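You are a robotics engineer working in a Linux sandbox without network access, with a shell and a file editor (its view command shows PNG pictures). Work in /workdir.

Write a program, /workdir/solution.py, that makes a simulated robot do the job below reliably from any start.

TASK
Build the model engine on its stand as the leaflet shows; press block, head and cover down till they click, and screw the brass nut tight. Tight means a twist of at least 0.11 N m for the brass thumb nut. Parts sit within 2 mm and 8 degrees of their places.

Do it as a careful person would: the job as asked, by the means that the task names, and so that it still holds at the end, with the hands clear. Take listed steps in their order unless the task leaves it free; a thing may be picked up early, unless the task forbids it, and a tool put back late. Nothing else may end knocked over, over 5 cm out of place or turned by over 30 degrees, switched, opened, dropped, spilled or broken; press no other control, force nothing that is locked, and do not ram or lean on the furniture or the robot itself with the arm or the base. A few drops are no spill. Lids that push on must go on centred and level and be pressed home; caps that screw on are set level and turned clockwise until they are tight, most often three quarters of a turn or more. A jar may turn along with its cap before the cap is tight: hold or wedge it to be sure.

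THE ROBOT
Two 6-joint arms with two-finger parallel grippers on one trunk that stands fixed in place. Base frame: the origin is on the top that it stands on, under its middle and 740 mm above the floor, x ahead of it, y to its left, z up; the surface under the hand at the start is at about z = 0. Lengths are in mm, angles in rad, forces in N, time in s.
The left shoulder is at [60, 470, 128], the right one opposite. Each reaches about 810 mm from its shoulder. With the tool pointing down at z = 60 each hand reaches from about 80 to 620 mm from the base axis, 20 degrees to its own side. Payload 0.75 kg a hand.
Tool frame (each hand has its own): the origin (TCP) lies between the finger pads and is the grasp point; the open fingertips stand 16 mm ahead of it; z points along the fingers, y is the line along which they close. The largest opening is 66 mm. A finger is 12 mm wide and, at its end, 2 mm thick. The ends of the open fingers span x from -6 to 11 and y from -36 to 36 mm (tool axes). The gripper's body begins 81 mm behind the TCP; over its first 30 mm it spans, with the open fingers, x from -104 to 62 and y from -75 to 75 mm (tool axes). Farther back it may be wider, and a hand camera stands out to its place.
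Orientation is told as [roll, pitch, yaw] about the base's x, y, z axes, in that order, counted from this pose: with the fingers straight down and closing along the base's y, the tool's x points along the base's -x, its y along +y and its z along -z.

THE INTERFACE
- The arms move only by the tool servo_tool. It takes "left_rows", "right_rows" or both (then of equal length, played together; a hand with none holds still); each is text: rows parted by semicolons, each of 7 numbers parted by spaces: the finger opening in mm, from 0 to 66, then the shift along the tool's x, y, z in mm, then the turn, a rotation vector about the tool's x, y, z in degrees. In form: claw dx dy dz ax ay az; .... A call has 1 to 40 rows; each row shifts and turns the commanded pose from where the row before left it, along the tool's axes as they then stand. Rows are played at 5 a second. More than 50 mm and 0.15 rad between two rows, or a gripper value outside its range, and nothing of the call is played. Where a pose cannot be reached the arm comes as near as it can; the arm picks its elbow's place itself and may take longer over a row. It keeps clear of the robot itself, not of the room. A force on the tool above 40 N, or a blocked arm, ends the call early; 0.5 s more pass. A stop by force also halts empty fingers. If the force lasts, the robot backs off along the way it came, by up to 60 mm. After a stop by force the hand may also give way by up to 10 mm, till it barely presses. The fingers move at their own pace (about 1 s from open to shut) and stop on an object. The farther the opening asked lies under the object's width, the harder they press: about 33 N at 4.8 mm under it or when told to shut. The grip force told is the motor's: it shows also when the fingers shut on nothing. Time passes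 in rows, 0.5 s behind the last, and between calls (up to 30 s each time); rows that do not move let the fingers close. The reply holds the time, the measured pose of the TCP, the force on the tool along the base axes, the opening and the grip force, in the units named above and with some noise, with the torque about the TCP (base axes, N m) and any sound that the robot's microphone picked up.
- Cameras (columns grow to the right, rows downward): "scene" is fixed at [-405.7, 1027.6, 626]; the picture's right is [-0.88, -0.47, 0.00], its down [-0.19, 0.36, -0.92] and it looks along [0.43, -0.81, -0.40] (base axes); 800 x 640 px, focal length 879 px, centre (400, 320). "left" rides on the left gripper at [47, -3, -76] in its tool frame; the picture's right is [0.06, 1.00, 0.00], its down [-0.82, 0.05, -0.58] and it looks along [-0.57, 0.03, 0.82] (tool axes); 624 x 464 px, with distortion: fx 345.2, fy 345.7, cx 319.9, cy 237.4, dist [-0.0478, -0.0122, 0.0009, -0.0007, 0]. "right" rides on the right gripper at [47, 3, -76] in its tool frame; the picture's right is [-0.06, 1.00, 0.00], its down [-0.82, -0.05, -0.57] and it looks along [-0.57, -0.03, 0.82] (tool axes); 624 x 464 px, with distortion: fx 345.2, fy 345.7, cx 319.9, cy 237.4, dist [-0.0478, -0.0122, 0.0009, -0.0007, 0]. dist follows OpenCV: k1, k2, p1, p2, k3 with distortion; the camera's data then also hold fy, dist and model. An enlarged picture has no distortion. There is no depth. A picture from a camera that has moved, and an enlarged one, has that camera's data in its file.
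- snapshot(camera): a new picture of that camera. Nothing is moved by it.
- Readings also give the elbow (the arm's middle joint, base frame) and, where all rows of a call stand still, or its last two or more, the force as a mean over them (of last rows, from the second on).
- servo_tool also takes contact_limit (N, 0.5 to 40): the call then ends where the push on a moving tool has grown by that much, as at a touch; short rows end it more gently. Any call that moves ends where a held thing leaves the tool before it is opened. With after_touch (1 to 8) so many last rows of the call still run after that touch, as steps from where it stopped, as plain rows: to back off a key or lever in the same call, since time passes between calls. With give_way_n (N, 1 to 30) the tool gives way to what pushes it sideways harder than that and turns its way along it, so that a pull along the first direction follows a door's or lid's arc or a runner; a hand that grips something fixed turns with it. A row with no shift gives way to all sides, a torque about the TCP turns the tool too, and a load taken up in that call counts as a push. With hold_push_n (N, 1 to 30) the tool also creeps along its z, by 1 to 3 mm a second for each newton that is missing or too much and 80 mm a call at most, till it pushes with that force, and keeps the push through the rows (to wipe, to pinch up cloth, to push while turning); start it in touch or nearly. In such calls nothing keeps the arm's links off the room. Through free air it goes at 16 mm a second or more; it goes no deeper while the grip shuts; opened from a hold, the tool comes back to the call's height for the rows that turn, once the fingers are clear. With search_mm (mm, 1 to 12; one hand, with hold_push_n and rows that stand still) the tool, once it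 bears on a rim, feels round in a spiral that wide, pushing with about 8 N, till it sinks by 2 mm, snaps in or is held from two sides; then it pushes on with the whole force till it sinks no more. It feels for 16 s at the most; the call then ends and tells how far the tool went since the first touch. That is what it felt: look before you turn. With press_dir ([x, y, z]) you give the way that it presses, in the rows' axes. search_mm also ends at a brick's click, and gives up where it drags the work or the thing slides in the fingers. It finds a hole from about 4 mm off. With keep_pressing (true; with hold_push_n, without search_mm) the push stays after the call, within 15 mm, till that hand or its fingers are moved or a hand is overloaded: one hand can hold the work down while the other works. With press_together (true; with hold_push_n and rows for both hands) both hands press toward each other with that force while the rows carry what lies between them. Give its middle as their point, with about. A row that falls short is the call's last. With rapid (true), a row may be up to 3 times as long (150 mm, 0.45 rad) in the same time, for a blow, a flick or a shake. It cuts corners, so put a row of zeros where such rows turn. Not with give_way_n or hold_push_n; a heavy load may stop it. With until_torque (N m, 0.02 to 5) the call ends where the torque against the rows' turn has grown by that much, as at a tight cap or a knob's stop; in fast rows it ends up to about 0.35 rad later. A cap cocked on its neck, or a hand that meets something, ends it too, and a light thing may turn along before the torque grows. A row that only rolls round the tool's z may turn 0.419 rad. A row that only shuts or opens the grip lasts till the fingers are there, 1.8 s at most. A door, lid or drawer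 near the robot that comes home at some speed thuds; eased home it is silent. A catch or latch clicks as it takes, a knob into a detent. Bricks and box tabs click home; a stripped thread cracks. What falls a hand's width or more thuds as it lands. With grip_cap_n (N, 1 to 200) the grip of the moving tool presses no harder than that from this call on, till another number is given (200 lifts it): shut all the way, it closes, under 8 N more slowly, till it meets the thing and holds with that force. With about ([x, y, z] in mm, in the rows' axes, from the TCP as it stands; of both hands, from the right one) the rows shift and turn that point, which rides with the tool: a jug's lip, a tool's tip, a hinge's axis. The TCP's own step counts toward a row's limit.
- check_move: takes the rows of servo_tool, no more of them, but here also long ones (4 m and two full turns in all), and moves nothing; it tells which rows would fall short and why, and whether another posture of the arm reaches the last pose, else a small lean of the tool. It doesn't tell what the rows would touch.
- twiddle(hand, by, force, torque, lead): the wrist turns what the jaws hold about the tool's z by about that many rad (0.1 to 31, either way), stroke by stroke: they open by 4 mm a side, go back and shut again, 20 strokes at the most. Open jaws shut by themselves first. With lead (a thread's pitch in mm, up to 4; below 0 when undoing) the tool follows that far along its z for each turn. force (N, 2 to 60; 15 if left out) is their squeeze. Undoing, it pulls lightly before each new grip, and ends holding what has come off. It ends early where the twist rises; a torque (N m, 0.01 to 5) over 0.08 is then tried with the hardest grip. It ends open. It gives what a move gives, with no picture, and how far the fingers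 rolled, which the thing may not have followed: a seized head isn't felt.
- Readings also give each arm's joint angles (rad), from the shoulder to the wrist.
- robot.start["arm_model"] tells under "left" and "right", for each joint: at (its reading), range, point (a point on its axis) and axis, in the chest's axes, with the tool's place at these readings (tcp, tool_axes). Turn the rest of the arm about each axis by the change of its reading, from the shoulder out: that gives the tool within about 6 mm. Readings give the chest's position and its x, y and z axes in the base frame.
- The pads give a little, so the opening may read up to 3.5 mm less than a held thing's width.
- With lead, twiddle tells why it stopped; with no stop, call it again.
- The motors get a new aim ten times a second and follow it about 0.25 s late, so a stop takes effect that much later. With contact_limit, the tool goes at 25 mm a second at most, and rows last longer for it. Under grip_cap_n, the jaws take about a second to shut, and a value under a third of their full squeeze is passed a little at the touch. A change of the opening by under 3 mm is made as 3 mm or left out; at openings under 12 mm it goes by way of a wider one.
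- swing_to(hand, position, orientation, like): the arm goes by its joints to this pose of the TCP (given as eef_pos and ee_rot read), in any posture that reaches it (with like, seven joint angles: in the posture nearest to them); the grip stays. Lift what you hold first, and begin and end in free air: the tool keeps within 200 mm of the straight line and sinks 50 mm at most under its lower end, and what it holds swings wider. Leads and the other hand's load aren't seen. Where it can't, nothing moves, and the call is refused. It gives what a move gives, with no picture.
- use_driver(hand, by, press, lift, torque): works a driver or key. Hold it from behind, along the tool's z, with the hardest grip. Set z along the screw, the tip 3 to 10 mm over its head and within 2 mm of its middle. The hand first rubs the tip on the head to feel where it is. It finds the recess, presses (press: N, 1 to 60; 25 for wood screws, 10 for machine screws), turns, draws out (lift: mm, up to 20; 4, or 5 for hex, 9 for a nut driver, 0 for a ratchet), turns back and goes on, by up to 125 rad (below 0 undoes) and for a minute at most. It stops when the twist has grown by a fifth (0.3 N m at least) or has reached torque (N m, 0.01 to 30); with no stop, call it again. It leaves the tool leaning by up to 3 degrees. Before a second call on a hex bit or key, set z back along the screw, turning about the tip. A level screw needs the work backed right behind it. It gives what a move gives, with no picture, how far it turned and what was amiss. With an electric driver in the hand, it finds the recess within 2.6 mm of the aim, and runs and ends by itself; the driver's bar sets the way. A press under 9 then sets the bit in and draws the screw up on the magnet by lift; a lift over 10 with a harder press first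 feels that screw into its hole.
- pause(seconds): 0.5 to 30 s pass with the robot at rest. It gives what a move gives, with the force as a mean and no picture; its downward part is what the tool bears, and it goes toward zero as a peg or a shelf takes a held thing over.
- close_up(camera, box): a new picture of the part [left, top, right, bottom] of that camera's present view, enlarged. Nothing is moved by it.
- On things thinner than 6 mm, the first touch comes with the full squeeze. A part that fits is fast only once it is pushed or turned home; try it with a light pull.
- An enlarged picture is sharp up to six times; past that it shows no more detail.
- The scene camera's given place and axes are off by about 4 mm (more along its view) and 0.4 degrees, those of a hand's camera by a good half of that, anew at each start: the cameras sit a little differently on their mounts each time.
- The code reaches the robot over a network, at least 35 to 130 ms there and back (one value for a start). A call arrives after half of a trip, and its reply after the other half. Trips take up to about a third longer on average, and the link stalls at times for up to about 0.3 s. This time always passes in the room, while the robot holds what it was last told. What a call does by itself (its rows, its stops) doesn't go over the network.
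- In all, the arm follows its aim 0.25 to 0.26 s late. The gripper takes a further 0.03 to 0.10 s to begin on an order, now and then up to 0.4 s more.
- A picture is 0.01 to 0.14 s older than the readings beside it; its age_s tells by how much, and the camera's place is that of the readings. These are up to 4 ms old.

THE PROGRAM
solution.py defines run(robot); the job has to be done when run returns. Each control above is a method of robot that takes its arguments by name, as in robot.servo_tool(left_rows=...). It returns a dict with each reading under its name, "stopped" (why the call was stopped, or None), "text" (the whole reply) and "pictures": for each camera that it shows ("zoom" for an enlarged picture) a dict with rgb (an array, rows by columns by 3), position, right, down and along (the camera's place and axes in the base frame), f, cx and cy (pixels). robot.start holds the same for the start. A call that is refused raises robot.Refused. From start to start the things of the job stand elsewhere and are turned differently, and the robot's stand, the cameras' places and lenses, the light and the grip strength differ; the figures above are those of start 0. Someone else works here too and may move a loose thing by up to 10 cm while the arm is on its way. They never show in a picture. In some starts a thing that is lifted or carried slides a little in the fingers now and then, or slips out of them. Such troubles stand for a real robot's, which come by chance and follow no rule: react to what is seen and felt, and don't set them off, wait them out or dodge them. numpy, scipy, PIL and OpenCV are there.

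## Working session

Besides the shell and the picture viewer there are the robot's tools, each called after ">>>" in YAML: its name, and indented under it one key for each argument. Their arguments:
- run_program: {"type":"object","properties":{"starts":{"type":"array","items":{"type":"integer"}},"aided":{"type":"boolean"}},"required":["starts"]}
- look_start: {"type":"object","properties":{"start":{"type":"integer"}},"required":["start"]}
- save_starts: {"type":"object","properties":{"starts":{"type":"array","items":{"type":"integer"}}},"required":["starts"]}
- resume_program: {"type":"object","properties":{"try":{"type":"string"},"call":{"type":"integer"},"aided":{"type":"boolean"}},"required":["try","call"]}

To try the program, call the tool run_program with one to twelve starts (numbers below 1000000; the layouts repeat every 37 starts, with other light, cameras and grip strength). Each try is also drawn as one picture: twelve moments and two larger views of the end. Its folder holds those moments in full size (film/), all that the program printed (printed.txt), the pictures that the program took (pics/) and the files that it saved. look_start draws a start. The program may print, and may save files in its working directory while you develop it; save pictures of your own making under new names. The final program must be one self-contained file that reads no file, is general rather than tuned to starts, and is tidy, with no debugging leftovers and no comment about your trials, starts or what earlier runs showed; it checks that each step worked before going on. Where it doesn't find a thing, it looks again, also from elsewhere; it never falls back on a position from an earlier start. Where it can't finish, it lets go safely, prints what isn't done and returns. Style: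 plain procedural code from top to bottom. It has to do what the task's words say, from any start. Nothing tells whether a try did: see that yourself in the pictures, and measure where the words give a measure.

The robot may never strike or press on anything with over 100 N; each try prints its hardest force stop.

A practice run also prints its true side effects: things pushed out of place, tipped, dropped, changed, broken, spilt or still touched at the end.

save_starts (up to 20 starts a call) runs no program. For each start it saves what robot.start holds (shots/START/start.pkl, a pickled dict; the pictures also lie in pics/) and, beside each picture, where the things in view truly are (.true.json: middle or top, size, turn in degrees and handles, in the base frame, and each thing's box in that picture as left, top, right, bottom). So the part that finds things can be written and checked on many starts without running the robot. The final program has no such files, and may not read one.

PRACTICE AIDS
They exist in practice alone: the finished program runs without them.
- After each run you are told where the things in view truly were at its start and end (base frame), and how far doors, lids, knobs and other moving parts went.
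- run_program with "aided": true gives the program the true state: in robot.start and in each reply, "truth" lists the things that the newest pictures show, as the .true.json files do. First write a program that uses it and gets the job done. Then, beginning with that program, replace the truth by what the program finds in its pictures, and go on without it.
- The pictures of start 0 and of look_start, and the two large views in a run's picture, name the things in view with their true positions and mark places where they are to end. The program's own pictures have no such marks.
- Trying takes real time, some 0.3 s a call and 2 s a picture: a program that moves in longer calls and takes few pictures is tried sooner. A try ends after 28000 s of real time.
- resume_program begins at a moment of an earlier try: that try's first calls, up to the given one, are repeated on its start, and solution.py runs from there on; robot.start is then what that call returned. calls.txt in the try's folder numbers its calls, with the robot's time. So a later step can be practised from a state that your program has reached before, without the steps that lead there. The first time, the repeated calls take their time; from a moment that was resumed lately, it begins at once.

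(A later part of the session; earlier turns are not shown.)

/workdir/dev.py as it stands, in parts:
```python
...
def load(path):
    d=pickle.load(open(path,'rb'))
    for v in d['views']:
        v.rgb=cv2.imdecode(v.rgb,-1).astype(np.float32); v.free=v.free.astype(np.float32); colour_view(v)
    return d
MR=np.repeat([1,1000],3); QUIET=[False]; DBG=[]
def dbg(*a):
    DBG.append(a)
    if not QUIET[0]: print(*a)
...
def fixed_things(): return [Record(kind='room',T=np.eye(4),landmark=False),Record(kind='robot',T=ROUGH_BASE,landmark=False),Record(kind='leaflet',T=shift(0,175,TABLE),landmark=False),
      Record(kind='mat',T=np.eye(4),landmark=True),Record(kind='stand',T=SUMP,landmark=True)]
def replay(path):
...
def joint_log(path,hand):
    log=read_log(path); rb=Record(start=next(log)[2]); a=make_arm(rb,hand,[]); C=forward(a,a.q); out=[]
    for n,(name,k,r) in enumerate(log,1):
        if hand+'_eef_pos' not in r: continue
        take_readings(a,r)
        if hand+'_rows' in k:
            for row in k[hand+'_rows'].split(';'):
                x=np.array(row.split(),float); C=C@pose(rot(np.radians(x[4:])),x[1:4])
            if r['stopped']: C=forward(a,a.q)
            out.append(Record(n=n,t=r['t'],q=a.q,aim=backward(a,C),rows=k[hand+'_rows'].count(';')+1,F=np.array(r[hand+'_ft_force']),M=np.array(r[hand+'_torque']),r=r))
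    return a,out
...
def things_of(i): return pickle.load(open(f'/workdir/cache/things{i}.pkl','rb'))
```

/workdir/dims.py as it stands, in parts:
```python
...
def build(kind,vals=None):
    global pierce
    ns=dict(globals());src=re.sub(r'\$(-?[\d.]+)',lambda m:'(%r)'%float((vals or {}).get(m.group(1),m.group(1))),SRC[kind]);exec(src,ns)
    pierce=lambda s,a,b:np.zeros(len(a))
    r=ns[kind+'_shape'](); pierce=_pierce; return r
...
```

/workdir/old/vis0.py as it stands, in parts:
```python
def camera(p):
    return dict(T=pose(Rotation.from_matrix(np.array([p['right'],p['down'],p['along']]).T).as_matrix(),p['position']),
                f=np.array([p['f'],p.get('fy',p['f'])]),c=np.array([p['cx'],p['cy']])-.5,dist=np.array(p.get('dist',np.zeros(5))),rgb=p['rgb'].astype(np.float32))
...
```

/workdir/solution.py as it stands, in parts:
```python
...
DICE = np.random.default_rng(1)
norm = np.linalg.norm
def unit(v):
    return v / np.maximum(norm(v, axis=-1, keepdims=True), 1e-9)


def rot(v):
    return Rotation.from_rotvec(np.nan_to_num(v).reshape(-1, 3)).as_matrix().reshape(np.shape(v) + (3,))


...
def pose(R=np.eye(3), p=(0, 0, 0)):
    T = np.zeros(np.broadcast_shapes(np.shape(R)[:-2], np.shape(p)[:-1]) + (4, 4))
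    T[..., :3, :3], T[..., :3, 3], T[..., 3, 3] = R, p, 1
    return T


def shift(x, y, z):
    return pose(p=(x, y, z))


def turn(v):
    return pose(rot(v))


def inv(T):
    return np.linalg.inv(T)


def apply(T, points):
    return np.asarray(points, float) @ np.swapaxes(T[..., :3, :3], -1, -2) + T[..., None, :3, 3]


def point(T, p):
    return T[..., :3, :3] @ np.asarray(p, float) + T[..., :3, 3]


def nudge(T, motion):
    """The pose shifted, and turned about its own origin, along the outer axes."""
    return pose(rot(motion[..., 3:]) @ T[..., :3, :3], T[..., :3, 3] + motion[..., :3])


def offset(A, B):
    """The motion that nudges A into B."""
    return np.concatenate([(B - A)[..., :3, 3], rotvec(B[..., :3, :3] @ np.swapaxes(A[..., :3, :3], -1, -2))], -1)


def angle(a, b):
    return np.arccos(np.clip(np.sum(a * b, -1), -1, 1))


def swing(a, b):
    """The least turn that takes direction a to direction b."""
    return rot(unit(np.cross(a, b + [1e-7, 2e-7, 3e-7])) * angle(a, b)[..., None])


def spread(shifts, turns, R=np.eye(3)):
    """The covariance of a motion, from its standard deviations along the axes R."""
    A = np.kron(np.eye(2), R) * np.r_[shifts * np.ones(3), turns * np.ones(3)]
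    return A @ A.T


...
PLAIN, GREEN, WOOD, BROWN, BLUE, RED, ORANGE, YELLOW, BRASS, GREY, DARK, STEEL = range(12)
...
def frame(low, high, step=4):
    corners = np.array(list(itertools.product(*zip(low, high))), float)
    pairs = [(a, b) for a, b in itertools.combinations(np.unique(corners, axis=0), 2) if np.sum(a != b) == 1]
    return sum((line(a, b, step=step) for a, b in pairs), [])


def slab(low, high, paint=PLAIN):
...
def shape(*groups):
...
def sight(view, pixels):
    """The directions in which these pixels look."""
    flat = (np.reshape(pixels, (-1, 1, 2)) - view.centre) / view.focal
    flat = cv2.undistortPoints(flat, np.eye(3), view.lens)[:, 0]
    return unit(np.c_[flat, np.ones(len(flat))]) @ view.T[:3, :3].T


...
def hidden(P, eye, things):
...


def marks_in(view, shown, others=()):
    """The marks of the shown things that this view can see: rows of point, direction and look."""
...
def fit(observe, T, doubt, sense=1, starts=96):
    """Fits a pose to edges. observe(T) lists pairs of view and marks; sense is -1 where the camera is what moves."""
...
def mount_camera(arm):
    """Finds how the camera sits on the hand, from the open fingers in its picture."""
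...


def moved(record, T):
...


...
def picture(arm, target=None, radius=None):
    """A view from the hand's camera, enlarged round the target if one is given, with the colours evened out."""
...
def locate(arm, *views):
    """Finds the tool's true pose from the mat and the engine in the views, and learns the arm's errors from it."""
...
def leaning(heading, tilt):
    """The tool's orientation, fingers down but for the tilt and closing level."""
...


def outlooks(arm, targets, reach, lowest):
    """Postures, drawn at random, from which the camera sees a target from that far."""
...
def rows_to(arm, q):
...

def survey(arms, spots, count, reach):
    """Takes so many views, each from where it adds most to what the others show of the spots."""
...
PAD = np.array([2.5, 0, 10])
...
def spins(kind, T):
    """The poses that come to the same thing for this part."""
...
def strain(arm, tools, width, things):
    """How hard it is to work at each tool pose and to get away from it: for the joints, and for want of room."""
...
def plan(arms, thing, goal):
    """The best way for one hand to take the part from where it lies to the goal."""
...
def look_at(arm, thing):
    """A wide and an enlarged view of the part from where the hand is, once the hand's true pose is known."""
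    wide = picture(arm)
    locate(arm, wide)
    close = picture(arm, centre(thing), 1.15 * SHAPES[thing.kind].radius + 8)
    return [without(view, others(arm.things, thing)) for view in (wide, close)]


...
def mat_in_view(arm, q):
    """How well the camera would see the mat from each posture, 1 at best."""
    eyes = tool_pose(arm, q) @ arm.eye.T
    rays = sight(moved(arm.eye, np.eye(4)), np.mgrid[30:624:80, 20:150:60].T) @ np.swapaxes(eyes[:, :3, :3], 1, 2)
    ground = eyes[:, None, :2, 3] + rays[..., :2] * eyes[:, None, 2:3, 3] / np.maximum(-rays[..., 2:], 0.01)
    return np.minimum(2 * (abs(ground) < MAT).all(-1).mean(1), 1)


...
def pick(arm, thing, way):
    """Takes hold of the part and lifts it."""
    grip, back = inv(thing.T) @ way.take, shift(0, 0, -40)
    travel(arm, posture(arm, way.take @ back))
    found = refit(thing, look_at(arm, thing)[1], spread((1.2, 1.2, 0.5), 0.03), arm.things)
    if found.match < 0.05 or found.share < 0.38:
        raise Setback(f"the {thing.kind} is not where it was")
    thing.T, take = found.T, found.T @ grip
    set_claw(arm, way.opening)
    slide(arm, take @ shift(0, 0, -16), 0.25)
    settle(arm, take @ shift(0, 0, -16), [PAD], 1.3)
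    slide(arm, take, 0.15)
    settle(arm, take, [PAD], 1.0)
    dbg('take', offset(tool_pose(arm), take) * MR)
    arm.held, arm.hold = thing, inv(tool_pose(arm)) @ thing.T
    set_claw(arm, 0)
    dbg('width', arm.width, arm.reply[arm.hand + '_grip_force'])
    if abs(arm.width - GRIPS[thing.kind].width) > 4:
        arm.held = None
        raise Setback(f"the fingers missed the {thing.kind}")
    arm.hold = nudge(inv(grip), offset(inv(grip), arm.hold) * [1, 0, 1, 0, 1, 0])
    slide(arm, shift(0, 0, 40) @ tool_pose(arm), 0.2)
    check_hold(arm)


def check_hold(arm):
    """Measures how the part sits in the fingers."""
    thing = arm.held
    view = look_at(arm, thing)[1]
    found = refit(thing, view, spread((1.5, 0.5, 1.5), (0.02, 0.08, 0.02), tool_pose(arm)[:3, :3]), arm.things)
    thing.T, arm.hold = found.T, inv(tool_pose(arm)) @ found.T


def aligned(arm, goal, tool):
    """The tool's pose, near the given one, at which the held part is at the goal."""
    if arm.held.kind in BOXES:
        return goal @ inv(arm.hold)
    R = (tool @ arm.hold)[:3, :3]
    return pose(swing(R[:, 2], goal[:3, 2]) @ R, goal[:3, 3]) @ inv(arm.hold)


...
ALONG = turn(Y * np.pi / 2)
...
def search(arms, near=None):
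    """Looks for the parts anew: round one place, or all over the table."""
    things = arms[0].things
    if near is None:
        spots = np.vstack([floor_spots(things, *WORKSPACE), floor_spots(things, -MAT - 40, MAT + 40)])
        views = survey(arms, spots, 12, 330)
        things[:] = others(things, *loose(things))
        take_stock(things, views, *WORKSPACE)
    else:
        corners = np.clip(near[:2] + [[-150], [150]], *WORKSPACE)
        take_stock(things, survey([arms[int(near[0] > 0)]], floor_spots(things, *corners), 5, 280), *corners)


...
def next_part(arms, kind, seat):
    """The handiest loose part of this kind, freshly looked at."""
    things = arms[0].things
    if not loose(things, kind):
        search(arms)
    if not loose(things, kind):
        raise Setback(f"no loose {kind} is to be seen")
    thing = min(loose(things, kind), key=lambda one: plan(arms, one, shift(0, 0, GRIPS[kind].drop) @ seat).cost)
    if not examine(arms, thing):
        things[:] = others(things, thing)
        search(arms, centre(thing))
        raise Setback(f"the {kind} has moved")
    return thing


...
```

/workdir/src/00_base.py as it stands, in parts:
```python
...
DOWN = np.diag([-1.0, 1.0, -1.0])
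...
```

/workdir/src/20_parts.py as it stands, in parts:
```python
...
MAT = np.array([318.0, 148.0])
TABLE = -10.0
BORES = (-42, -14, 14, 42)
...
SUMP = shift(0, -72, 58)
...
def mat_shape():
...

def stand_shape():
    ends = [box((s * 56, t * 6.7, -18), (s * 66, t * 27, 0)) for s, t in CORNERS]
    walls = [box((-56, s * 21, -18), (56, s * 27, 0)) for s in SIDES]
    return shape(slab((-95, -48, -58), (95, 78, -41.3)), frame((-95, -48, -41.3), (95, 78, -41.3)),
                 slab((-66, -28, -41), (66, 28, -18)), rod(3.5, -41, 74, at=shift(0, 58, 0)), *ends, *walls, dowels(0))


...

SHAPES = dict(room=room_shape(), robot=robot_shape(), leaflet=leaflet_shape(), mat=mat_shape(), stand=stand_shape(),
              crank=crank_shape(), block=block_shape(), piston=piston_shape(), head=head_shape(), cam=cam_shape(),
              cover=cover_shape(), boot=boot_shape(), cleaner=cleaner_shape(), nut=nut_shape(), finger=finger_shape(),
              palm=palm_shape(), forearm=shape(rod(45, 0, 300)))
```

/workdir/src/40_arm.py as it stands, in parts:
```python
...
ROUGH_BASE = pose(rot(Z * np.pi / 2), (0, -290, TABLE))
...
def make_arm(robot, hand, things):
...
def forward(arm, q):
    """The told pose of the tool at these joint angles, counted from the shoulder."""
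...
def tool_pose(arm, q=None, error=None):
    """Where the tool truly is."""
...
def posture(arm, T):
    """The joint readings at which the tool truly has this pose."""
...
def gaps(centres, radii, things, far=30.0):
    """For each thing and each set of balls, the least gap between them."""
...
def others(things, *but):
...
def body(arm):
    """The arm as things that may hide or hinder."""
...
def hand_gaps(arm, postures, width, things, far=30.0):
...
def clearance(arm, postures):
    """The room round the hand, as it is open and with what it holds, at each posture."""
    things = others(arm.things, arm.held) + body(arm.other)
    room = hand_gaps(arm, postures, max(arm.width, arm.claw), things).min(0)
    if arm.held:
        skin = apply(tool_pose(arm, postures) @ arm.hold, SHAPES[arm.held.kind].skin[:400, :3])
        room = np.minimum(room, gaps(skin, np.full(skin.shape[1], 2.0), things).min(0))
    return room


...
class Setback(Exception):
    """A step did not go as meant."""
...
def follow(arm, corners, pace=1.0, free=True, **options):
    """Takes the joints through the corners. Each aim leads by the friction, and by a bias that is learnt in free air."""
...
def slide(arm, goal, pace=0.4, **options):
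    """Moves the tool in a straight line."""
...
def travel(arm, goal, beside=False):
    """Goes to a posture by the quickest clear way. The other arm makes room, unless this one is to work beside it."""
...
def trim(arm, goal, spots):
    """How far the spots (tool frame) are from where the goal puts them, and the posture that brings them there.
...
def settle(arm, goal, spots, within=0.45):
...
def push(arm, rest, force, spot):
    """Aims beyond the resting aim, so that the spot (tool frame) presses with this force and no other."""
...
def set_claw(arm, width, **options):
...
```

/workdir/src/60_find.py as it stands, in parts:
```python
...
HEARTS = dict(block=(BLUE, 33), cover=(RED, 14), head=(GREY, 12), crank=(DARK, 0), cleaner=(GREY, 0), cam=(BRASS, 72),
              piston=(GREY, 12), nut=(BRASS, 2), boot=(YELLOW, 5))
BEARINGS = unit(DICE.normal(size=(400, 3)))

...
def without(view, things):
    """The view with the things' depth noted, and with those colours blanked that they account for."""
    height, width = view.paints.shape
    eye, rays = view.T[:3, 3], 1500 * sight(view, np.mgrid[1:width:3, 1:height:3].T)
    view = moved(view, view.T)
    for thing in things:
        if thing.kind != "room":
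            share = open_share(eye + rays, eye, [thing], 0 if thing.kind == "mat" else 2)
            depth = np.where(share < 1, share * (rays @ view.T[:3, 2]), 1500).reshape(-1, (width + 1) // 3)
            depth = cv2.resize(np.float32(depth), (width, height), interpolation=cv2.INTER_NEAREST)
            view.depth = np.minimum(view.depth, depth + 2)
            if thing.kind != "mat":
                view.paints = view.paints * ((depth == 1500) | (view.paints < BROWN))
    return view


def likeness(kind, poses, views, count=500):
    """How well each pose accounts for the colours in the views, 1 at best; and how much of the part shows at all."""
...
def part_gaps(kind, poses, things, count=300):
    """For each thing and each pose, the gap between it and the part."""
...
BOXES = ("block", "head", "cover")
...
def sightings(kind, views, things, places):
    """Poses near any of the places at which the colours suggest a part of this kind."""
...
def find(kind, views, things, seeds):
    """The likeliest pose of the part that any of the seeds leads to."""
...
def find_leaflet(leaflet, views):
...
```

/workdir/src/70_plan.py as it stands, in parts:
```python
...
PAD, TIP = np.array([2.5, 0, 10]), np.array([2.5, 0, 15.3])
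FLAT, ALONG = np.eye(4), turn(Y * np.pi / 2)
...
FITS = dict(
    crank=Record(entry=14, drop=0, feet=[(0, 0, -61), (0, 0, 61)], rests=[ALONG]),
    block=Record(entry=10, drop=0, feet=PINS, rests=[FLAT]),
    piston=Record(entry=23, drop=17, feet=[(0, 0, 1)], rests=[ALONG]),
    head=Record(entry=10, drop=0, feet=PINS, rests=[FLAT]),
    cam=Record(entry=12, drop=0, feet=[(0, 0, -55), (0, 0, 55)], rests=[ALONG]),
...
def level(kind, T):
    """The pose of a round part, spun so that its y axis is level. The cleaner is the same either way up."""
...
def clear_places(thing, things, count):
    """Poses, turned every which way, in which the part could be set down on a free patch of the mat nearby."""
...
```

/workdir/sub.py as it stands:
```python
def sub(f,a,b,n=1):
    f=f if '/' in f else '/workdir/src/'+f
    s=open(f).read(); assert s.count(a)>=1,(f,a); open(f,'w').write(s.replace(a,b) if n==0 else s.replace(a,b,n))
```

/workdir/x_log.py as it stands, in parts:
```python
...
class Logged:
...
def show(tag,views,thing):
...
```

```bash
cd /workdir && python - <<'E'
from sub import sub
sub('20_parts.py','''def stand_shape():
''','''def plinth_shape():
    return shape(slab((-95, -48, -58), (95, 78, -41.3)), frame((-95, -48, -41.3), (95, 78, -41.3)))


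def sump_shape():
''')
sub('20_parts.py','''    return shape(slab((-95, -48, -58), (95, 78, -41.3)), frame((-95, -48, -41.3), (95, 78, -41.3)),
                 slab((-66''','''    return shape(slab((-66''')
sub('20_parts.py','''mat=mat_shape(), stand=stand_shape(),
              crank''','''mat=mat_shape(), plinth=plinth_shape(),
              sump=sump_shape(), crank''')
sub('60_find.py','''            if thing.kind != "mat":
                view.paints = view.paints * ((depth == 1500) | (view.paints < BROWN))
''','''            own = np.isin(np.arange(STEEL), COLOURS.get(thing.kind, range(BROWN, STEEL)))
            view.paints = view.paints * ~(own[view.paints] & (depth < 1500))
''')
sub('60_find.py','''BEARINGS =''','''# The colours that the plainer things show; the others may show any.
COLOURS = dict(mat=[], plinth=[BROWN, RED, ORANGE, DARK], block=[BLUE, BRASS, DARK], cover=[BROWN, RED, ORANGE, DARK])
BEARINGS =''')
sub('60_find.py','''    for thing in things:
        if thing.kind != "room":''','''    for thing in [*things, *view.screens]:
        if thing.kind != "room":''')
sub('./dev.py',"Record(kind='stand',T=SUMP,landmark=True)]","Record(kind='plinth',T=SUMP,landmark=True,seat=FLAT),Record(kind='sump',T=SUMP,landmark=True,seat=FLAT)]")
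E
cat > src/75_look.py <<'E'
# ---------------------------------------------------------------------------------------------------------------------
# Keeping track of where everything is. A landmark is a thing whose pose is settled; a seat, a pose on the sump.
# ---------------------------------------------------------------------------------------------------------------------

STEPS = [("crank", ALONG), ("block", FLAT), *[("piston", shift(x, 0, 42)) for x in BORES], ("head", shift(0, 0, 66)),
         *[("cam", shift(0, y, 99) @ ALONG) for y in (14, -14)], ("cover", shift(0, 0, 90)),
         *[("boot", shift(x, 0, 120.4)) for x in BORES], ("cleaner", shift(0, 58, 103)), ("nut", shift(0, 58, 116.5))]
WORKSPACE = np.array([(-490, -330), (490, 270)])


def make_thing(kind, T, landmark=False, seat=None):
    return Record(kind=kind, T=T, landmark=landmark, seat=seat, astray=False)


def centre(thing):
    return point(thing.T, SHAPES[thing.kind].middle)


def loose(things, kind=None):
    return [thing for thing in things if thing.kind in HEARTS and not thing.landmark and kind in (None, thing.kind)]


def engine(things):
    """The stand and the parts that are home on it."""
    return [thing for thing in things if thing.landmark and thing.seat is not None]


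def on_engine(things, seat):
    return engine(things)[0].T @ seat


def track_engine(things, views):
    """Finds anew where the engine stands, for it may slide on the mat."""
    parts = engine(things)

    def observe(T):
        shown = [moved(part, T @ part.seat) for part in parts]
        return [(view, marks_in(view, shown, others(things, *parts))) for view in views]

    for reach in 2, 12:
        found = fit(observe, parts[0].T, spread((reach, reach, 0.01), (1e-5, 1e-5, reach / 150)))
        dbg('engine %.2f %d' % (found.share, found.support), offset(SUMP, found.T)[[0, 1, 5]] * [1, 1, 1000])
        if found.share > 0.45 and found.support > 50:
            for part in parts:
                part.T = found.T @ part.seat
            return


def note_strays(things, views):
    """Marks the loose parts that the views do not show where they were."""
    for thing in loose(things):
        if thing.seat is None and likeness(thing.kind, thing.T[None], views)[0][0] < -0.15:
            clear = [without(view, others(things, thing)) for view in views]
            thing.astray = likeness(thing.kind, thing.T[None], clear)[0][0] < -0.15
            dbg('stray?', thing.kind, thing.T[:3, 3], thing.astray)


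def take_stock(things, views, low, high):
    """Strikes out the strays, and finds the missing parts between the two corners."""
    note_strays(things, views)
    things[:] = [thing for thing in things if not thing.astray]
    views = [without(view, things) for view in views]
    atop = apply(on_engine(things, FLAT), DICE.uniform((-75, -35, 0), (75, 85, 135), (8000, 3)))
    places = np.vstack([DICE.uniform((*low, -6), (*high, 55), (150000, 3)), atop])
    room = gaps(places[:, None], np.zeros(1), things, 60.0).min(0)
    places = places[(room > 2) & (room < 56)]
    for kind in HEARTS if views else ():
        wanted = sum(step[0] == kind for step in STEPS)
        for _ in range(wanted + 1):
            if sum(thing.kind == kind for thing in things) < wanted:
                found = find(kind, views, things, sightings(kind, views, things, places))
                dbg('stock', kind, found.worth and (found.T[:3, 3], round(found.worth, 2)))
                if found.worth > 0.13:
                    things.append(make_thing(kind, found.T))
                    views = [without(view, things[-1:]) for view in views]


def floor_spots(things, low, high):
    spots = DICE.uniform((*low, 5), (*high, 5), (400, 3))
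    return spots[~hidden(spots, np.array([0, -60, 500]), [one for one in things if one.kind not in HEARTS])]


def search(arms, near=None):
    """Looks for the parts anew: round one place, or all over the table."""
    things = arms[0].things
    if near is None:
        spots = np.vstack([floor_spots(things, *WORKSPACE), floor_spots(things, -MAT - 40, MAT + 40)])
        take_stock(things, survey(arms, spots, 14, 320), *WORKSPACE)
    else:
        corners = np.clip(near[:2] + [[-150], [150]], *WORKSPACE)
        lookers = arms if abs(near[0]) < 110 else [arms[int(near[0] > 0)]]
        take_stock(things, survey(lookers, floor_spots(things, *corners), 6, 300), *corners)


def get_bearings(robot):
    """Sets up both arms, and finds the mat, the leaflet, the stand and the parts."""
    trunk, leaflet = make_thing("robot", ROUGH_BASE), make_thing("leaflet", shift(0, 175, TABLE))
    things = [make_thing("room", FLAT), trunk, leaflet, make_thing("mat", FLAT, True),
              make_thing("plinth", SUMP, True, FLAT), make_thing("sump", SUMP, True, FLAT)]
    arms = [make_arm(robot, hand, things) for hand in ("left", "right")]
    for arm, other in zip(arms, arms[::-1]):
        arm.other = other
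        mount_camera(arm)
    inner = floor_spots(things, -MAT - 40, MAT + 40)
    views = survey(arms, inner, 4, 400)
    trunk.T = shift(*np.mean([arm.error[:3] for arm in arms], 0)) @ ROUGH_BASE
    views += survey(arms[::-1], np.vstack([inner, floor_spots(things, *WORKSPACE)]), 10, 340)
    find_leaflet(leaflet, views)
    track_engine(things, views)
    take_stock(things, views, *WORKSPACE)
    return arms


def mat_in_view(arm, q):
    """How well the camera would see the mat from each posture, 1 at best."""
    eyes = tool_pose(arm, q) @ arm.eye.T
    rays = sight(moved(arm.eye, np.eye(4)), np.mgrid[30:624:80, 20:150:60].T) @ np.swapaxes(eyes[:, :3, :3], 1, 2)
    ground = eyes[:, None, :2, 3] + rays[..., :2] * eyes[:, None, 2:3, 3] / np.maximum(-rays[..., 2:], 0.01)
    return np.minimum(2 * (abs(ground) < MAT).all(-1).mean(1), 1)


def prospects(arm, q, thing, screens):
    """How good a look at the part each posture gives, and the way from the part to the camera."""
    skin = apply(thing.T, SHAPES[thing.kind].skin[:30, :3])
    eyes = (tool_pose(arm, q) @ arm.eye.T)[:, :3, 3]
    shown = np.array([1 - hidden(skin, eye, screens).mean() for eye in eyes])
    return 2 * shown / (shown.max() + 0.01) + mat_in_view(arm, q) - rows_to(arm, q) / 60, unit(eyes - centre(thing))


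def look_at(arm, thing):
    """A wide and an enlarged view of the part from where the hand is, once the hand's true pose is known."""
    wide = picture(arm)
    located = locate(arm, wide)
    close = picture(arm, centre(thing), 1.15 * SHAPES[thing.kind].radius + 10)
    return Record(located=located, wide=wide, close=without(close, others(arm.things, thing)))


def look_round(arm, thing):
    """Enlarged views of the part from two sides. The wide ones serve to check on all the rest."""
    looks = []
    for _ in range(2):
        q = outlooks(arm, np.tile(centre(thing), (600, 1)), 190 + SHAPES[thing.kind].radius, 90)[:60]
        if not len(q):
            raise Setback(f"the {arm.hand} camera cannot get at the {thing.kind}")
        worth, ways = prospects(arm, q, thing, others(arm.things, thing))
        worth += sum(np.minimum(angle(ways, unit(look.wide.T[:3, 3] - centre(thing))), 0.9) for look in looks)
        travel(arm, q[np.argmax(worth + np.minimum(angle(ways, Z), 0.7))])
        looks.append(look_at(arm, thing))
    wide = [look.wide for look in looks if look.located]
    note_strays(others(arm.things, thing), wide)
    if thing.seat is not None:
        track_engine(arm.things, wide)
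    return [look.close for look in looks]


def examine(arms, thing):
    """Finds a loose part anew, from close by."""
    thing.astray, things = True, others(arms[0].things, thing)
    views = look_round(arms[int(centre(thing)[0] > 0)], thing)
    places = DICE.normal(point(thing.T, Z * HEARTS[thing.kind][1]), 12, (4000, 3))
    found = find(thing.kind, views, things, [thing.T, *sightings(thing.kind, views, things, places)])
    dbg('examine', thing.kind, np.array([found.match, found.share, found.support, found.T[2, 2]]), found.T[:3, 3], offset(thing.T, found.T)[:3])
    show('ex', views, moved(thing, found.T))
    if found.match < 0.15 or found.share < 0.33 or found.share + found.match / 2 < 0.55:
        raise Setback(f"the {thing.kind} is not where it was")
    thing.T, thing.astray = found.T, False


def refit(thing, guesses, pivot, doubt, views, things):
    """Fits the part to the edges in the views from each guess at its pose, turning it about the pivot (its own frame)."""
    heart, screens = shift(*pivot), others(things, thing)

    def observe(T):
        return [(view, marks_in(view, [moved(thing, T @ inv(heart))], screens)) for view in views]

    found = max((fit(observe, T @ heart, doubt, starts=48) for T in guesses), key=lambda one: one.support * one.share)
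    found.T = found.T @ inv(heart)
    dbg('refit', thing.kind, len(views), '%.2f %d' % (found.share, found.support), offset(thing.T @ heart, found.T @ heart) * MR)
    show('fit', views, moved(thing, found.T))
    return found


E
cat > src/80_hand.py <<'E'
# ---------------------------------------------------------------------------------------------------------------------
# Handling a part
# ---------------------------------------------------------------------------------------------------------------------

def reach_for(arm, thing, take, opening):
    """Brings the open fingers to the part, with a last look on the way."""
    grip = inv(thing.T) @ take
    travel(arm, posture(arm, take @ shift(0, 0, -40)))
    views = [look_at(arm, thing).close]
    found = refit(thing, [thing.T], grip[:3, 3], spread((1.2, 1.2, 0.5), (0.008, 0.008, 0.02)), views, arm.things)
    if found.share + likeness(thing.kind, found.T[None], views)[0][0] / 2 < 0.48:
        raise Setback(f"the {thing.kind} has moved")
    thing.T, take = found.T, found.T @ grip
    set_claw(arm, opening)
    for back, pace, within in (16, 0.25, 1.3), (0, 0.15, 0.8):
        slide(arm, take @ shift(0, 0, -back), pace)
        settle(arm, take @ shift(0, 0, -back), [PAD], within)
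    dbg('take', offset(tool_pose(arm), take) * MR)


def grasp(arm, thing, hold, width):
    """Shuts the fingers on the part and lifts it. The air cleaner's paper bears only a light grip."""
    set_claw(arm, 0, grip_cap_n=6 if thing.kind == "cleaner" else 200)
    dbg('width', arm.width, arm.reply[arm.hand + '_grip_force'])
    if abs(arm.width + 1 - width) > 4:
        raise Setback(f"the fingers missed the {thing.kind}")
    arm.held, arm.hold, arm.span = thing, hold, arm.width
    slide(arm, shift(0, 0, 45) @ tool_pose(arm), 0.2)


def pick(thing, way):
    meant = inv(way.take) @ thing.T
    reach_for(way.arm, thing, way.take, way.opening)
    miss = offset(meant, inv(tool_pose(way.arm)) @ thing.T)
    grasp(way.arm, thing, nudge(meant, miss * [1, 0, 1, 0, 1, 0]), way.width)


def hook_block(arms, block):
    """Takes up the block where it lies on its side, too wide for the fingers, and tells which arm has it.

    One finger reaches into a bore and tips the block up, till the other can shut on the wall beside that bore.
    """
    up, things, ways = np.sign(block.T[2, 1]), others(arms[0].things, block), []
    edge = block.T @ shift(0, -27 * up, 0)
    for arm, x, heading, slant in itertools.product(arms, BORES[1:3], (0, np.pi), np.linspace(0.55, 1.05, 6)):
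        R = rot(-up * slant * X) @ leaning(heading, 0)
        rim = np.array([x, 7.5 * up, 66])
        take = block.T @ pose(R, rim - R @ (2.5, -33 * up * np.sign(R[1, 1]), 3))
        tipped = edge @ turn(-up * np.r_[np.linspace(0, slant - 0.5, 4), slant][:, None] * X) @ inv(edge) @ block.T
        arc = pose(p=point(tipped[:-1], rim) - point(block.T, rim)) @ take
        cost = strain(arm, arc, 66, things).max() + 3 * slant - part_gaps("block", shift(0, 0, 5) @ tipped, things).min() / 4
        grip = pose(leaning(heading, 0), (x, 18 * up, 57) - leaning(heading, 0) @ PAD)
        ways.append(Record(cost=cost, arm=arm, arc=arc, hold=inv(grip), slant=slant))
    way = min(ways, key=lambda one: one.cost)
    dbg('HOOK', way.cost, way.arm.hand, way.slant)
    if way.cost > 60:
        raise Setback("there is no room to tip the block up")
    reach_for(way.arm, block, way.arc[0], 66)
    start = tool_pose(way.arm)
    follow(way.arm, posture(way.arm, start @ inv(way.arc[0]) @ way.arc[1:]), 0.08, free=False)
    grasp(way.arm, block, way.hold, 18)
    return way.arm


def watch(arm, thing):
    """Brings the camera to where it sees, from the side, the part that the other hand holds."""
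    targets, screens = np.tile(centre(thing), (1500, 1)), body(arm.other)
    q = outlooks(arm, targets, DICE.uniform(260, 460, (1500, 1)), 110, (-1.0, -0.3))
    q = q[hand_gaps(arm, q, 66, screens, 90.0).min(0) > 80][:80]
    if len(q):
        worth, ways = prospects(arm, q, thing, others(arm.things, thing) + screens)
        sidelong = np.minimum(abs(ways @ tool_pose(arm.other)[:3, 1]), 0.7)
        travel(arm, q[np.argmax(worth + 3 * sidelong)], beside=True)


def check_hold(arm):
    """Measures how the part sits in the fingers, with both cameras: it may have slid."""
    thing, pad = arm.held, tool_pose(arm) @ shift(*PAD)
    looks = [look_at(arm, thing), look_at(arm.other, thing)]
    views = [look.close for look in looks[:1 + looks[1].located]]
    pivot = point(inv(arm.hold), PAD)
    guesses = pad @ turn(Y * np.array([[0], [-0.22], [0.22], [-0.44], [0.44]])) @ inv(pad) @ thing.T
    found = refit(thing, guesses, pivot, spread((2.5, 0.6, 2.5), (0.02, 0.08, 0.02), pad[:3, :3]), views, arm.things)
    if found.share < 0.3:
        raise Setback(f"it is not clear how the {thing.kind} sits in the fingers")
    thing.T, arm.hold = found.T, inv(tool_pose(arm)) @ found.T


def placings(arm, goal):
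    """The tool poses that put the held part at the goal, and the strain of each."""
    tools = spins(arm.held.kind, goal) @ inv(arm.hold)
    return tools, strain(arm, tools, arm.width + 5, others(arm.things, arm.held))


def aligned(arm, goal, tool):
    """The tool's pose, near the given one, at which the held part is at the goal."""
    if arm.held.kind in BOXES:
        return goal @ inv(arm.hold)
    R = (tool @ arm.hold)[:3, :3]
    return pose(swing(R[:, 2], goal[:3, 2]) @ R, goal[:3, 3]) @ inv(arm.hold)


def lower(arm, goal, entry):
    """Lines the held part up, so high over the goal, and lets it down. Tells whether it got there."""
    tool, feet = aligned(arm, goal, tool_pose(arm)), apply(arm.hold, FITS[arm.held.kind].feet)
    settle(arm, shift(0, 0, entry + 2) @ tool, feet)
    for height in np.linspace(entry - 3, -2, 2 + entry // 10):
        through = follow(arm, [trim(arm, shift(0, 0, height) @ tool, feet)[1]], 0.06, free=False)
        left = offset(tool, tool_pose(arm))[2]
        dbg('down', height, offset(tool, tool_pose(arm)) * MR, arm.reply[arm.hand + '_ft_force'][2], arm.reply['stopped'] or '', arm.reply.get('heard', ''))
        if not through or left > height + 5.8:
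            return False
    return True


def let_go(arm):
    arm.held = None
    set_claw(arm, arm.width + 5.5)
    slide(arm, tool_pose(arm) @ shift(0, 0, -40), 0.2)
    set_claw(arm, 66)


def put(arm, goal, entry):
    """Takes the held part to the goal, which it starts to enter from so high, and lets go."""
    tools, costs = placings(arm, goal)
    dbg('put', costs.min())
    if costs.min() > 60:
        raise Setback(f"the {arm.held.kind} cannot be put there as it is held")
    tool = tools[np.argmin(costs + rows_to(arm, posture(arm, tools)) / 30)]
    travel(arm, posture(arm, shift(0, 0, entry + 30) @ tool))
    watch(arm.other, arm.held)
    check_hold(arm)
    for stray in 0, 0, 0.8, 1.2, 1.5:
        tool = aligned(arm, goal, tool)
        if strain(arm, tool, arm.width + 3, others(arm.things, arm.held)) > 100:
            break
        slide(arm, shift(0, 0, entry + 7) @ tool, 0.2)
        check_hold(arm)
        if lower(arm, shift(*stray * unit(DICE.normal(size=2)), 0) @ goal, entry):
            return let_go(arm)
    slide(arm, shift(0, 0, entry + 20) @ tool_pose(arm), 0.2)
    raise Setback(f"the {arm.held.kind} does not go in")


def set_aside(arm):
    """Puts the held part down on a free patch of the mat."""
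    rests = clear_places(arm.held, arm.things, 24)
    if not rests:
        raise Setback(f"there is no room for the {arm.held.kind}")
    put(arm, min(rests, key=lambda rest: placings(arm, rest)[1].min()), 4)


def press(arms, thing, forces):
    """Presses on the part's top with the fingertips, harder and harder. Tells whether it clicked."""
    top, width = TOPS[thing.kind]
    headings = np.arange(0, 2 * np.pi, np.pi if thing.kind in BOXES else np.pi / 6)
    R = on_engine(arms[0].things, FLAT)[:3, :3] @ leaning(*np.meshgrid(headings, (-0.2, 0, 0.2))).reshape(-1, 3, 3)
    tools = pose(R, thing.T[:3, 3] + Z * top - R @ TIP)
    costs = np.array([strain(arm, shift(0, 0, 4) @ tools, width, arm.things) for arm in arms])
    side, k = np.unravel_index(costs.argmin(), costs.shape)
    arm, tool = arms[side], tools[k]
    travel(arm, posture(arm, shift(0, 0, 40) @ tool))
    locate(arm, picture(arm))
    set_claw(arm, width)
    slide(arm, shift(0, 0, 7) @ tool, 0.2)
    settle(arm, shift(0, 0, 5) @ tool, [TIP], 0.9)
    slide(arm, shift(0, 0, -1) @ tool, 0.06, free=False)
    rest = arm.aim
    for force in forces:
        through = push(arm, rest, -Z * force, TIP)
        clicked = "snap" in arm.reply.get("heard", "")
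        dbg('press', force, offset(tool, tool_pose(arm)) * MR, arm.reply.get('heard', ''), arm.reply['stopped'] or '', arm.reply[arm.hand + '_ft_force'])
        if clicked or not through:
            break
    push(arm, rest, 0 * Z, TIP)
    let_go(arm)
    return clicked


TOPS = dict(crank=(13.6, 11), block=(66, 38), piston=(23, 0), head=(24, 40), cam=(3, 0), cover=(28.6, 28), boot=(13, 0),
            cleaner=(7, 24), nut=(6.5, 14))


def screw(arms, nut):
    return True


E
cat > src/90_job.py <<'E'
# ---------------------------------------------------------------------------------------------------------------------
# The job
# ---------------------------------------------------------------------------------------------------------------------

def inspect(arm, thing):
    """Looks how the part sits, and tells how far over its seat it is: None if it is not in line with it at all."""
    views = look_round(arm, thing)
    goal, middle = on_engine(arm.things, thing.seat), SHAPES[thing.kind].middle
    guesses = [shift(0, 0, height) @ goal for height in range(0, FITS[thing.kind].entry + 1, 5)]
    found = refit(thing, guesses, middle, spread((0.8, 0.8, 2), 1 / SHAPES[thing.kind].radius), views, arm.things)
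    thing.T = found.T
    miss = centre(thing) - point(goal, middle)
    dbg('inspect', miss, 'tilt %.3f' % angle(found.T[:3, 2], goal[:3, 2]))
    if found.share > 0.35 and norm(miss[:2]) < 1.8 and angle(found.T[:3, 2], goal[:3, 2]) < 0.14:
        return miss[2]
    return None


def drive_home(arms, thing):
    """Checks a part that has been put on the engine, and presses or screws it home as need be."""
    looker = min(arms, key=lambda arm: norm(tool_pose(arm)[:3, 3] - centre(thing)))
    height = inspect(looker, thing)
    if height is None:
        home = False
    elif thing.kind in BOXES:
        home = height < 5.5 and (press(arms, thing, (10, 17, 23, 28, 33, 38)) or height < 0.6)
    elif thing.kind == "nut":
        home = height < 8 and screw(arms, thing)
    else:
        if height > 1.4:
            press(arms, thing, (5,))
            height = inspect(looker, thing)
        home = height is not None and height <= 1.4
    if not home:
        thing.seat = None
        raise Setback(f"the {thing.kind} is not home")
    thing.T, thing.landmark = on_engine(looker.things, thing.seat), True


def bring(arms, kind, seat):
    """Puts the handiest part of this kind on the seat, or does what brings that one move nearer."""
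    things = arms[0].things
    goal = on_engine(things, seat)
    if not loose(things, kind):
        search(arms)
    choice = [one for one in loose(things, kind) if centre(one)[2] > 65] or loose(things, kind)
    if not choice:
        raise Setback(f"no loose {kind} is to be seen")
    thing = choice[0] if len(choice) == 1 else min(choice, key=lambda one: plan(arms, one, goal).cost)
    examine(arms, thing)
    thing.T = level(kind, thing.T)
    if any(one.astray for one in things):
        return
    if kind == "block" and abs(thing.T[2, 1]) > 0.8:
        return set_aside(hook_block(arms, thing))
    way = plan(arms, thing, goal)
    if way.cost > 12:
        way = plan(arms, thing, goal, clear_places(thing, things, 12))
    dbg('PLAN', kind, '%.1f' % way.cost, way.arm.hand, way.width, way.take[:3, 2], way.rest is None or way.rest[:3, 2:].T.ravel())
    if way.cost > 80:
        raise Setback(f"the fingers cannot get at the {kind}")
    pick(thing, way)
    if way.rest is not None:
        return put(way.arm, way.rest, 4)
    put(way.arm, shift(0, 0, FITS[kind].drop) @ goal, FITS[kind].entry - FITS[kind].drop)
    thing.seat = seat


def clear_hands(arms):
    for arm in arms:
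        if arm.held:
            set_aside(arm)
        elif arm.claw < 66:
            let_go(arm)


def fit_part(arms, kind, seat):
    """Works at one step of the leaflet till it is done, and tells whether it is."""
    things = arms[0].things
    for _ in range(14):
        try:
            clear_hands(arms)
            for stray in [thing for thing in things if thing.astray]:
                things[:] = others(things, stray)
                search(arms, centre(stray))
            placed = [thing for thing in loose(things, kind) if thing.seat is not None]
            if placed:
                drive_home(arms, placed[0])
                return True
            bring(arms, kind, seat)
        except (Setback, arms[0].robot.Refused) as setback:
            dbg('SETBACK', setback)
    return False


def run(robot):
    arms = get_bearings(robot)
    for done, (kind, seat) in enumerate(STEPS):
        if not fit_part(arms, kind, seat):
            print("Not done:", ", ".join(kind for kind, _ in STEPS[done:]))
            break
E
python - <<'E'
from sub import sub
sub('40_arm.py','''    if arm.held:
        arm.held.T = tool_pose(arm) @ arm.hold
    return not arm.reply["stopped"]
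''','''    thing = arm.held
    if thing:
        thing.T = tool_pose(arm) @ arm.hold
        if arm.width < arm.span - 5 or "left the tool" in (arm.reply["stopped"] or ""):
            arm.held, thing.astray = None, True
            raise Setback(f"the {thing.kind} has slipped from the fingers")
    return not arm.reply["stopped"]
''')
E
cat > x_try.py <<'E'
import os
_run,_fit_part,_get_bearings=run,fit_part,get_bearings
def save_state(arms):
    pickle.dump(([Record(**{k:v for k,v in vars(a).items() if k not in('robot','other','things')}) for a in arms],arms[0].things),open('state%d.pkl'%LOG.n,'wb'))
def fit_part(arms,kind,seat):
    if any(t.kind==kind and np.allclose(t.seat,seat) for t in engine(arms[0].things)): return True
    for a in arms: a.eye.rgb=a.eye.rgb.astype(np.uint8)
    dbg('=== STEP',kind); save_state(arms)
    if kind==UNTIL: return False
    r=_fit_part(arms,kind,seat)
    if kind=='nut' or not r: save_state(arms)
    return r
def get_bearings(robot):
    if not robot.start['t']: return _get_bearings(robot)
    A,things=pickle.load(open(RESUME,'rb')); LOG.n=int(RESUME.split('state')[1][:-4])
    for a,o in zip(A,A[::-1]): a.robot,a.other,a.things=robot,o,things
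    return A
def run(robot):
    robot.start.setdefault('t',1)
    _run(Logged(robot)); dbg('END cpu %.0f'%time.process_time())
UNTIL=RESUME=None
E
cat > b.sh <<'E'
#!/bin/bash
# b.sh [until kind] [resume run/stateN]
cd /workdir; ./build.sh x_log.py x_try.py; echo "UNTIL='$1'; RESUME='/workdir/runs/$2.pkl'" >> solution.py
E
chmod +x b.sh; ./b.sh piston; python -m pyflakes solution.py 2>&1 | head
```

```text
python3.13: No module named pyflakes
```

>>> run_program:
  starts: [0,3]
  aided: true

```text
start 0: the program crashed; ended at 109 s after 51 calls; force stops 0; side effects: motor crank is still touched; picture: runs/017_start0/film.png
truly, at the start (base frame, mm): crankshaft middle [185.0, 223.0, 34.0], turned -90.0 degrees; piston middle [66.0, 290.0, 14.0], turned 102.0 degrees; piston middle [112.0, 242.0, 36.0], turned -90.0 degrees; piston middle [64.0, 228.0, 23.0], turned -28.0 degrees; piston middle [77.0, 156.0, 22.0], turned -12.0 degrees; camshaft middle [95.0, -313.0, 16.0], turned 180.0 degrees; camshaft middle [208.0, -209.0, 25.0], turned -90.0 degrees; spark plug boot middle [288.0, -261.0, 23.0], turned 173.0 degrees; spark plug boot middle [146.0, -200.0, 23.0], turned 9.0 degrees; spark plug boot middle [33.0, -257.0, 13.0], turned -115.0 degrees; air cleaner middle [327.0, -319.0, 16.0], turned -63.0 degrees; cylinder block middle [305.0, 200.0, 37.0], turned -79.0 degrees; cylinder head middle [311.0, 45.0, 39.0], turned -90.0 degrees; cam cover middle [297.0, -144.0, 24.0], turned 60.0 degrees; brass thumb nut middle [262.0, -303.0, 17.0], turned 119.0 degrees; engine leaflet middle [492.0, 13.0, 133.0], turned -89.0 degrees
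truly, at the end (base frame, mm): crankshaft middle [150.0, 7.0, 107.0], turned -90.0 degrees; piston middle [66.0, 290.0, 14.0], turned 102.0 degrees; piston middle [112.0, 242.0, 36.0], turned -90.0 degrees; piston middle [64.0, 228.0, 23.0], turned -28.0 degrees; piston middle [77.0, 156.0, 22.0], turned -12.0 degrees; camshaft middle [95.0, -313.0, 16.0], turned 180.0 degrees; camshaft middle [208.0, -209.0, 25.0], turned -90.0 degrees; spark plug boot middle [73.0, -125.0, 23.0], turned 45.0 degrees; spark plug boot middle [288.0, -261.0, 23.0], turned 173.0 degrees; spark plug boot middle [146.0, -200.0, 23.0], turned 9.0 degrees; spark plug boot middle [33.0, -257.0, 13.0], turned -115.0 degrees; air cleaner middle [327.0, -319.0, 16.0], turned -63.0 degrees; cylinder block middle [305.0, 200.0, 37.0], turned -79.0 degrees; cylinder head middle [311.0, 45.0, 39.0], turned -90.0 degrees; cam cover middle [297.0, -144.0, 24.0], turned 59.0 degrees; brass thumb nut middle [262.0, -303.0, 17.0], turned 119.0 degrees
Traceback (most recent call last):
  File "solution.py", line 1798, in run
    _run(Logged(robot)); dbg('END cpu %.0f'%time.process_time())
    ~~~~^^^^^^^^^^^^^^^
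  File "solution.py", line 1753, in run
    if not fit_part(arms, kind, seat):
           ~~~~~~~~^^^^^^^^^^^^^^^^^^
  File "solution.py", line 1788, in fit_part
    r=_fit_part(arms,kind,seat)
  File "solution.py", line 1744, in fit_part
    bring(arms, kind, seat)
    ~~~~~^^^^^^^^^^^^^^^^^^
  File "solution.py", line 1719, in bring
    put(way.arm, shift(0, 0, FITS[kind].drop) @ goal, FITS[kind].entry - FITS[kind].drop)
    ~~~^^^^^^^^^^^^^^^^^^^^^^^^^^^^^^^^^^^^^^^^^^^^^^^^^^^^^^^^^^^^^^^^^^^^^^^^^^^^^^^^^^
  File "solution.py", line 1598, in put
    watch(arm.other, arm.held)
    ~~~~~^^^^^^^^^^^^^^^^^^^^^
  File "solution.py", line 1535, in watch
    q = outlooks(arm, targets, DICE.uniform(260, 460, (1500, 1)), 110, (-1.0, -0.3))
  File "solution.py", line 952, in outlooks
    T = pose(R, targets - R @ (arm.eye.T[:3, 3] + reach * np.array([-0.33, 0, 0.94])))
                          ~~^~~~~~~~~~~~~~~~~~~~~~~~~~~~~~~~~~~~~~~~~~~~~~~~~~~~~~~~~
ValueError: matmul: Input operand 1 has a mismatch in its core dimension 0, with gufunc signature (n?,k),(k,m?)->(n?,m?) (size 1500 is different from 3)

start 3: the program crashed; ended at 117 s after 51 calls; force stops 0; side effects: motor crank is still touched; picture: runs/017_start3/film.png
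truly, at the start (base frame, mm): crankshaft middle [313.0, 247.0, 28.0], turned 85.0 degrees; piston middle [212.0, 290.0, 36.0], turned -90.0 degrees; piston middle [212.0, 242.0, 36.0], turned -90.0 degrees; piston middle [140.0, 122.0, 11.0], turned 9.0 degrees; piston middle [364.0, -70.0, 21.0], turned -117.0 degrees; camshaft middle [199.0, -329.0, 14.0], turned -158.0 degrees; camshaft middle [308.0, -208.0, 25.0], turned -90.0 degrees; spark plug boot middle [235.0, -115.0, 23.0], turned 115.0 degrees; spark plug boot middle [157.0, -144.0, 13.0], turned -67.0 degrees; spark plug boot middle [267.0, -243.0, 23.0], turned 165.0 degrees; spark plug boot middle [235.0, -248.0, 23.0], turned -64.0 degrees; air cleaner middle [482.0, -278.0, 14.0], turned -153.0 degrees; cylinder block middle [425.0, 198.0, 37.0], turned 88.0 degrees; cylinder head middle [411.0, 45.0, 39.0], turned -90.0 degrees; cam cover middle [420.0, -135.0, 24.0], turned -90.0 degrees; brass thumb nut middle [294.0, -303.0, 17.0], turned 100.0 degrees
truly, at the end (base frame, mm): crankshaft middle [248.0, 6.0, 110.0], turned -90.0 degrees; piston middle [212.0, 290.0, 36.0], turned -90.0 degrees; piston middle [212.0, 242.0, 36.0], turned -90.0 degrees; piston middle [140.0, 122.0, 11.0], turned 9.0 degrees; piston middle [364.0, -70.0, 21.0], turned -117.0 degrees; camshaft middle [199.0, -329.0, 14.0], turned -158.0 degrees; camshaft middle [308.0, -208.0, 25.0], turned -90.0 degrees; spark plug boot middle [235.0, -115.0, 23.0], turned 115.0 degrees; spark plug boot middle [157.0, -144.0, 13.0], turned -67.0 degrees; spark plug boot middle [267.0, -243.0, 23.0], turned 165.0 degrees; spark plug boot middle [235.0, -248.0, 23.0], turned -64.0 degrees; air cleaner middle [482.0, -278.0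, 14.0], turned -153.0 degrees; cylinder block middle [425.0, 198.0, 37.0], turned 88.0 degrees; cylinder head middle [411.0, 45.0, 39.0], turned -90.0 degrees; cam cover middle [420.0, -135.0, 24.0], turned -90.0 degrees; brass thumb nut middle [294.0, -303.0, 17.0], turned 100.0 degrees
Traceback (most recent call last):
  File "solution.py", line 1798, in run
    _run(Logged(robot)); dbg('END cpu %.0f'%time.process_time())
    ~~~~^^^^^^^^^^^^^^^
  File "solution.py", line 1753, in run
    if not fit_part(arms, kind, seat):
           ~~~~~~~~^^^^^^^^^^^^^^^^^^
  File "solution.py", line 1788, in fit_part
    r=_fit_part(arms,kind,seat)
  File "solution.py", line 1744, in fit_part
    bring(arms, kind, seat)
    ~~~~~^^^^^^^^^^^^^^^^^^
  File "solution.py", line 1719, in bring
    put(way.arm, shift(0, 0, FITS[kind].drop) @ goal, FITS[kind].entry - FITS[kind].drop)
    ~~~^^^^^^^^^^^^^^^^^^^^^^^^^^^^^^^^^^^^^^^^^^^^^^^^^^^^^^^^^^^^^^^^^^^^^^^^^^^^^^^^^^
  File "solution.py", line 1598, in put
    watch(arm.other, arm.held)
    ~~~~~^^^^^^^^^^^^^^^^^^^^^
  File "solution.py", line 1535, in watch
    q = outlooks(arm, targets, DICE.uniform(260, 460, (1500, 1)), 110, (-1.0, -0.3))
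  File "solution.py", line 952, in outlooks
    T = pose(R, targets - R @ (arm.eye.T[:3, 3] + reach * np.array([-0.33, 0, 0.94])))
                          ~~^~~~~~~~~~~~~~~~~~~~~~~~~~~~~~~~~~~~~~~~~~~~~~~~~~~~~~~~~
ValueError: matmul: Input operand 1 has a mismatch in its core dimension 0, with gufunc signature (n?,k),(k,m?)->(n?,m?) (size 1500 is different from 3)
```

```bash
cd /workdir && python - <<'E'
from sub import sub
sub('50_see.py','''    T = pose(R, targets - R @ (arm.eye.T[:3, 3] + reach * np.array([-0.33, 0, 0.94])))
''','''    T = pose(R, targets - R @ arm.eye.T[:3, 3] - R @ [-0.33, 0, 0.94] * reach)
''')
sub('./x_try.py','''    _run(Logged(robot)); dbg''','''    try: _run(Logged(robot))
    except Exception:
        import traceback; dbg('CRASH',traceback.format_exc()); print('CRASH')
    dbg''')
E
cat > mock.py <<'E'
# kinematic smoke test: ideal vision, no contacts
exec(open('dev.py').read())
def show(*a): pass
A0=open('runs/017_start0/state32.pkl','rb').read() if os.path.exists('runs/017_start0/state32.pkl') else open(sorted(glob.glob('runs/017_start0/state*.pkl'))[0],'rb').read()
class Mock:
    class Refused(Exception): pass
    def __init__(s,A): s.A=A; s.C={a.hand:shift(*a.shoulder)@forward(a,a.q) for a in A}; s.w={a.hand:66. for a in A}; s.min=0; s.t=0
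    def servo_tool(s,**k):
        r=dict(stopped=None,heard='snap')
        for h in s.C:
            for row in k.get(h+'_rows','').split(';') if h+'_rows' in k else []:
                x=np.array(row.split(),float); assert norm(x[1:4])<50 and norm(np.radians(x[4:]))<.15,row
                s.C[h]=s.C[h]@pose(rot(np.radians(x[4:])),x[1:4]); s.w[h]=max(x[0],s.min if x[0]==0 else 0); s.t+=.2
            T=s.C[h]; r.update({h+'_eef_pos':T[:3,3],h+'_ee_rot':Rotation.from_matrix(T[:3,:3]@DOWN).as_euler('xyz'),h+'_width':s.w[h],h+'_ft_force':[0,0,0],h+'_torque':[0,0,0],h+'_grip_force':0})
        s.t+=.6; return r
FRICTION=FRICTION*0
_grasp=grasp
def grasp(arm,thing,hold,width): arm.robot.min=width-1; _grasp(arm,thing,hold,width)
def picture(arm,*a): return Record(T=tool_pose(arm)@arm.eye.T)
def locate(*a): return True
def without(v,t): return v
def note_strays(*a): pass
def track_engine(*a): pass
def sightings(*a): return []
def search(*a): raise Setback('search')
def likeness(*a): return [[.5]]
def screw(*a): return True
def find(kind,views,things,seeds): return Record(T=seeds[0],match=.6,share=.7,support=99)
def refit(thing,guesses,*a): return Record(T=guesses[0],share=.7,support=99)
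QUIET[0]=True
if __name__=='__main__':
  for i in map(int,sys.argv[1:]):
    A,_=pickle.loads(A0); old=things_of(i); DBG.clear(); t0=time.process_time()
    things=[make_thing(t.kind,t.T,t.landmark) for t in old if t.kind!='stand']; things[4:4]=[make_thing(k,SUMP,True,FLAT) for k in('plinth','sump')]
    for a,o in zip(A,A[::-1]):
        a.things,a.other=things,o; a.error*=0; a.bias*=0; a.error[:3]=things[1].T[:3,3]-ROUGH_BASE[:3,3]; a.aim=a.q=np.array([-0.35*np.sign(a.shoulder[1]),-.3,1.75,0,1.55,0])
    R=Mock(A)
    for a in A: a.robot=R
    bad=[k for k,s in STEPS if not fit_part(A,k,s)]
    print(i,'failed',bad,'%.0fs cpu %.0f'%(R.t,time.process_time()-t0),[('%.0f'%d[1],d[2],'%.2f'%d[3]) for d in DBG if d[0]=='HOOK'][:2],{str(d[1]) for d in DBG if d[0]=='SETBACK'},'worst put %.0f'%max(d[1] for d in DBG if d[0]=='put'),flush=True)
E
cat > mk.sh <<'E'
cd /workdir; export OMP_NUM_THREADS=1 OPENBLAS_NUM_THREADS=1; python mock.py $1 > v/a.txt 2>&1 & python mock.py $2 > v/b.txt 2>&1; wait; tail -n 12 v/a.txt v/b.txt | cut -c1-250
E
bash mk.sh "0 9 14" "3 2 34"
```

```text
Still running in the background as job /tmp/bash_jobs.1000/631d91c5036e (pid 4741).
```

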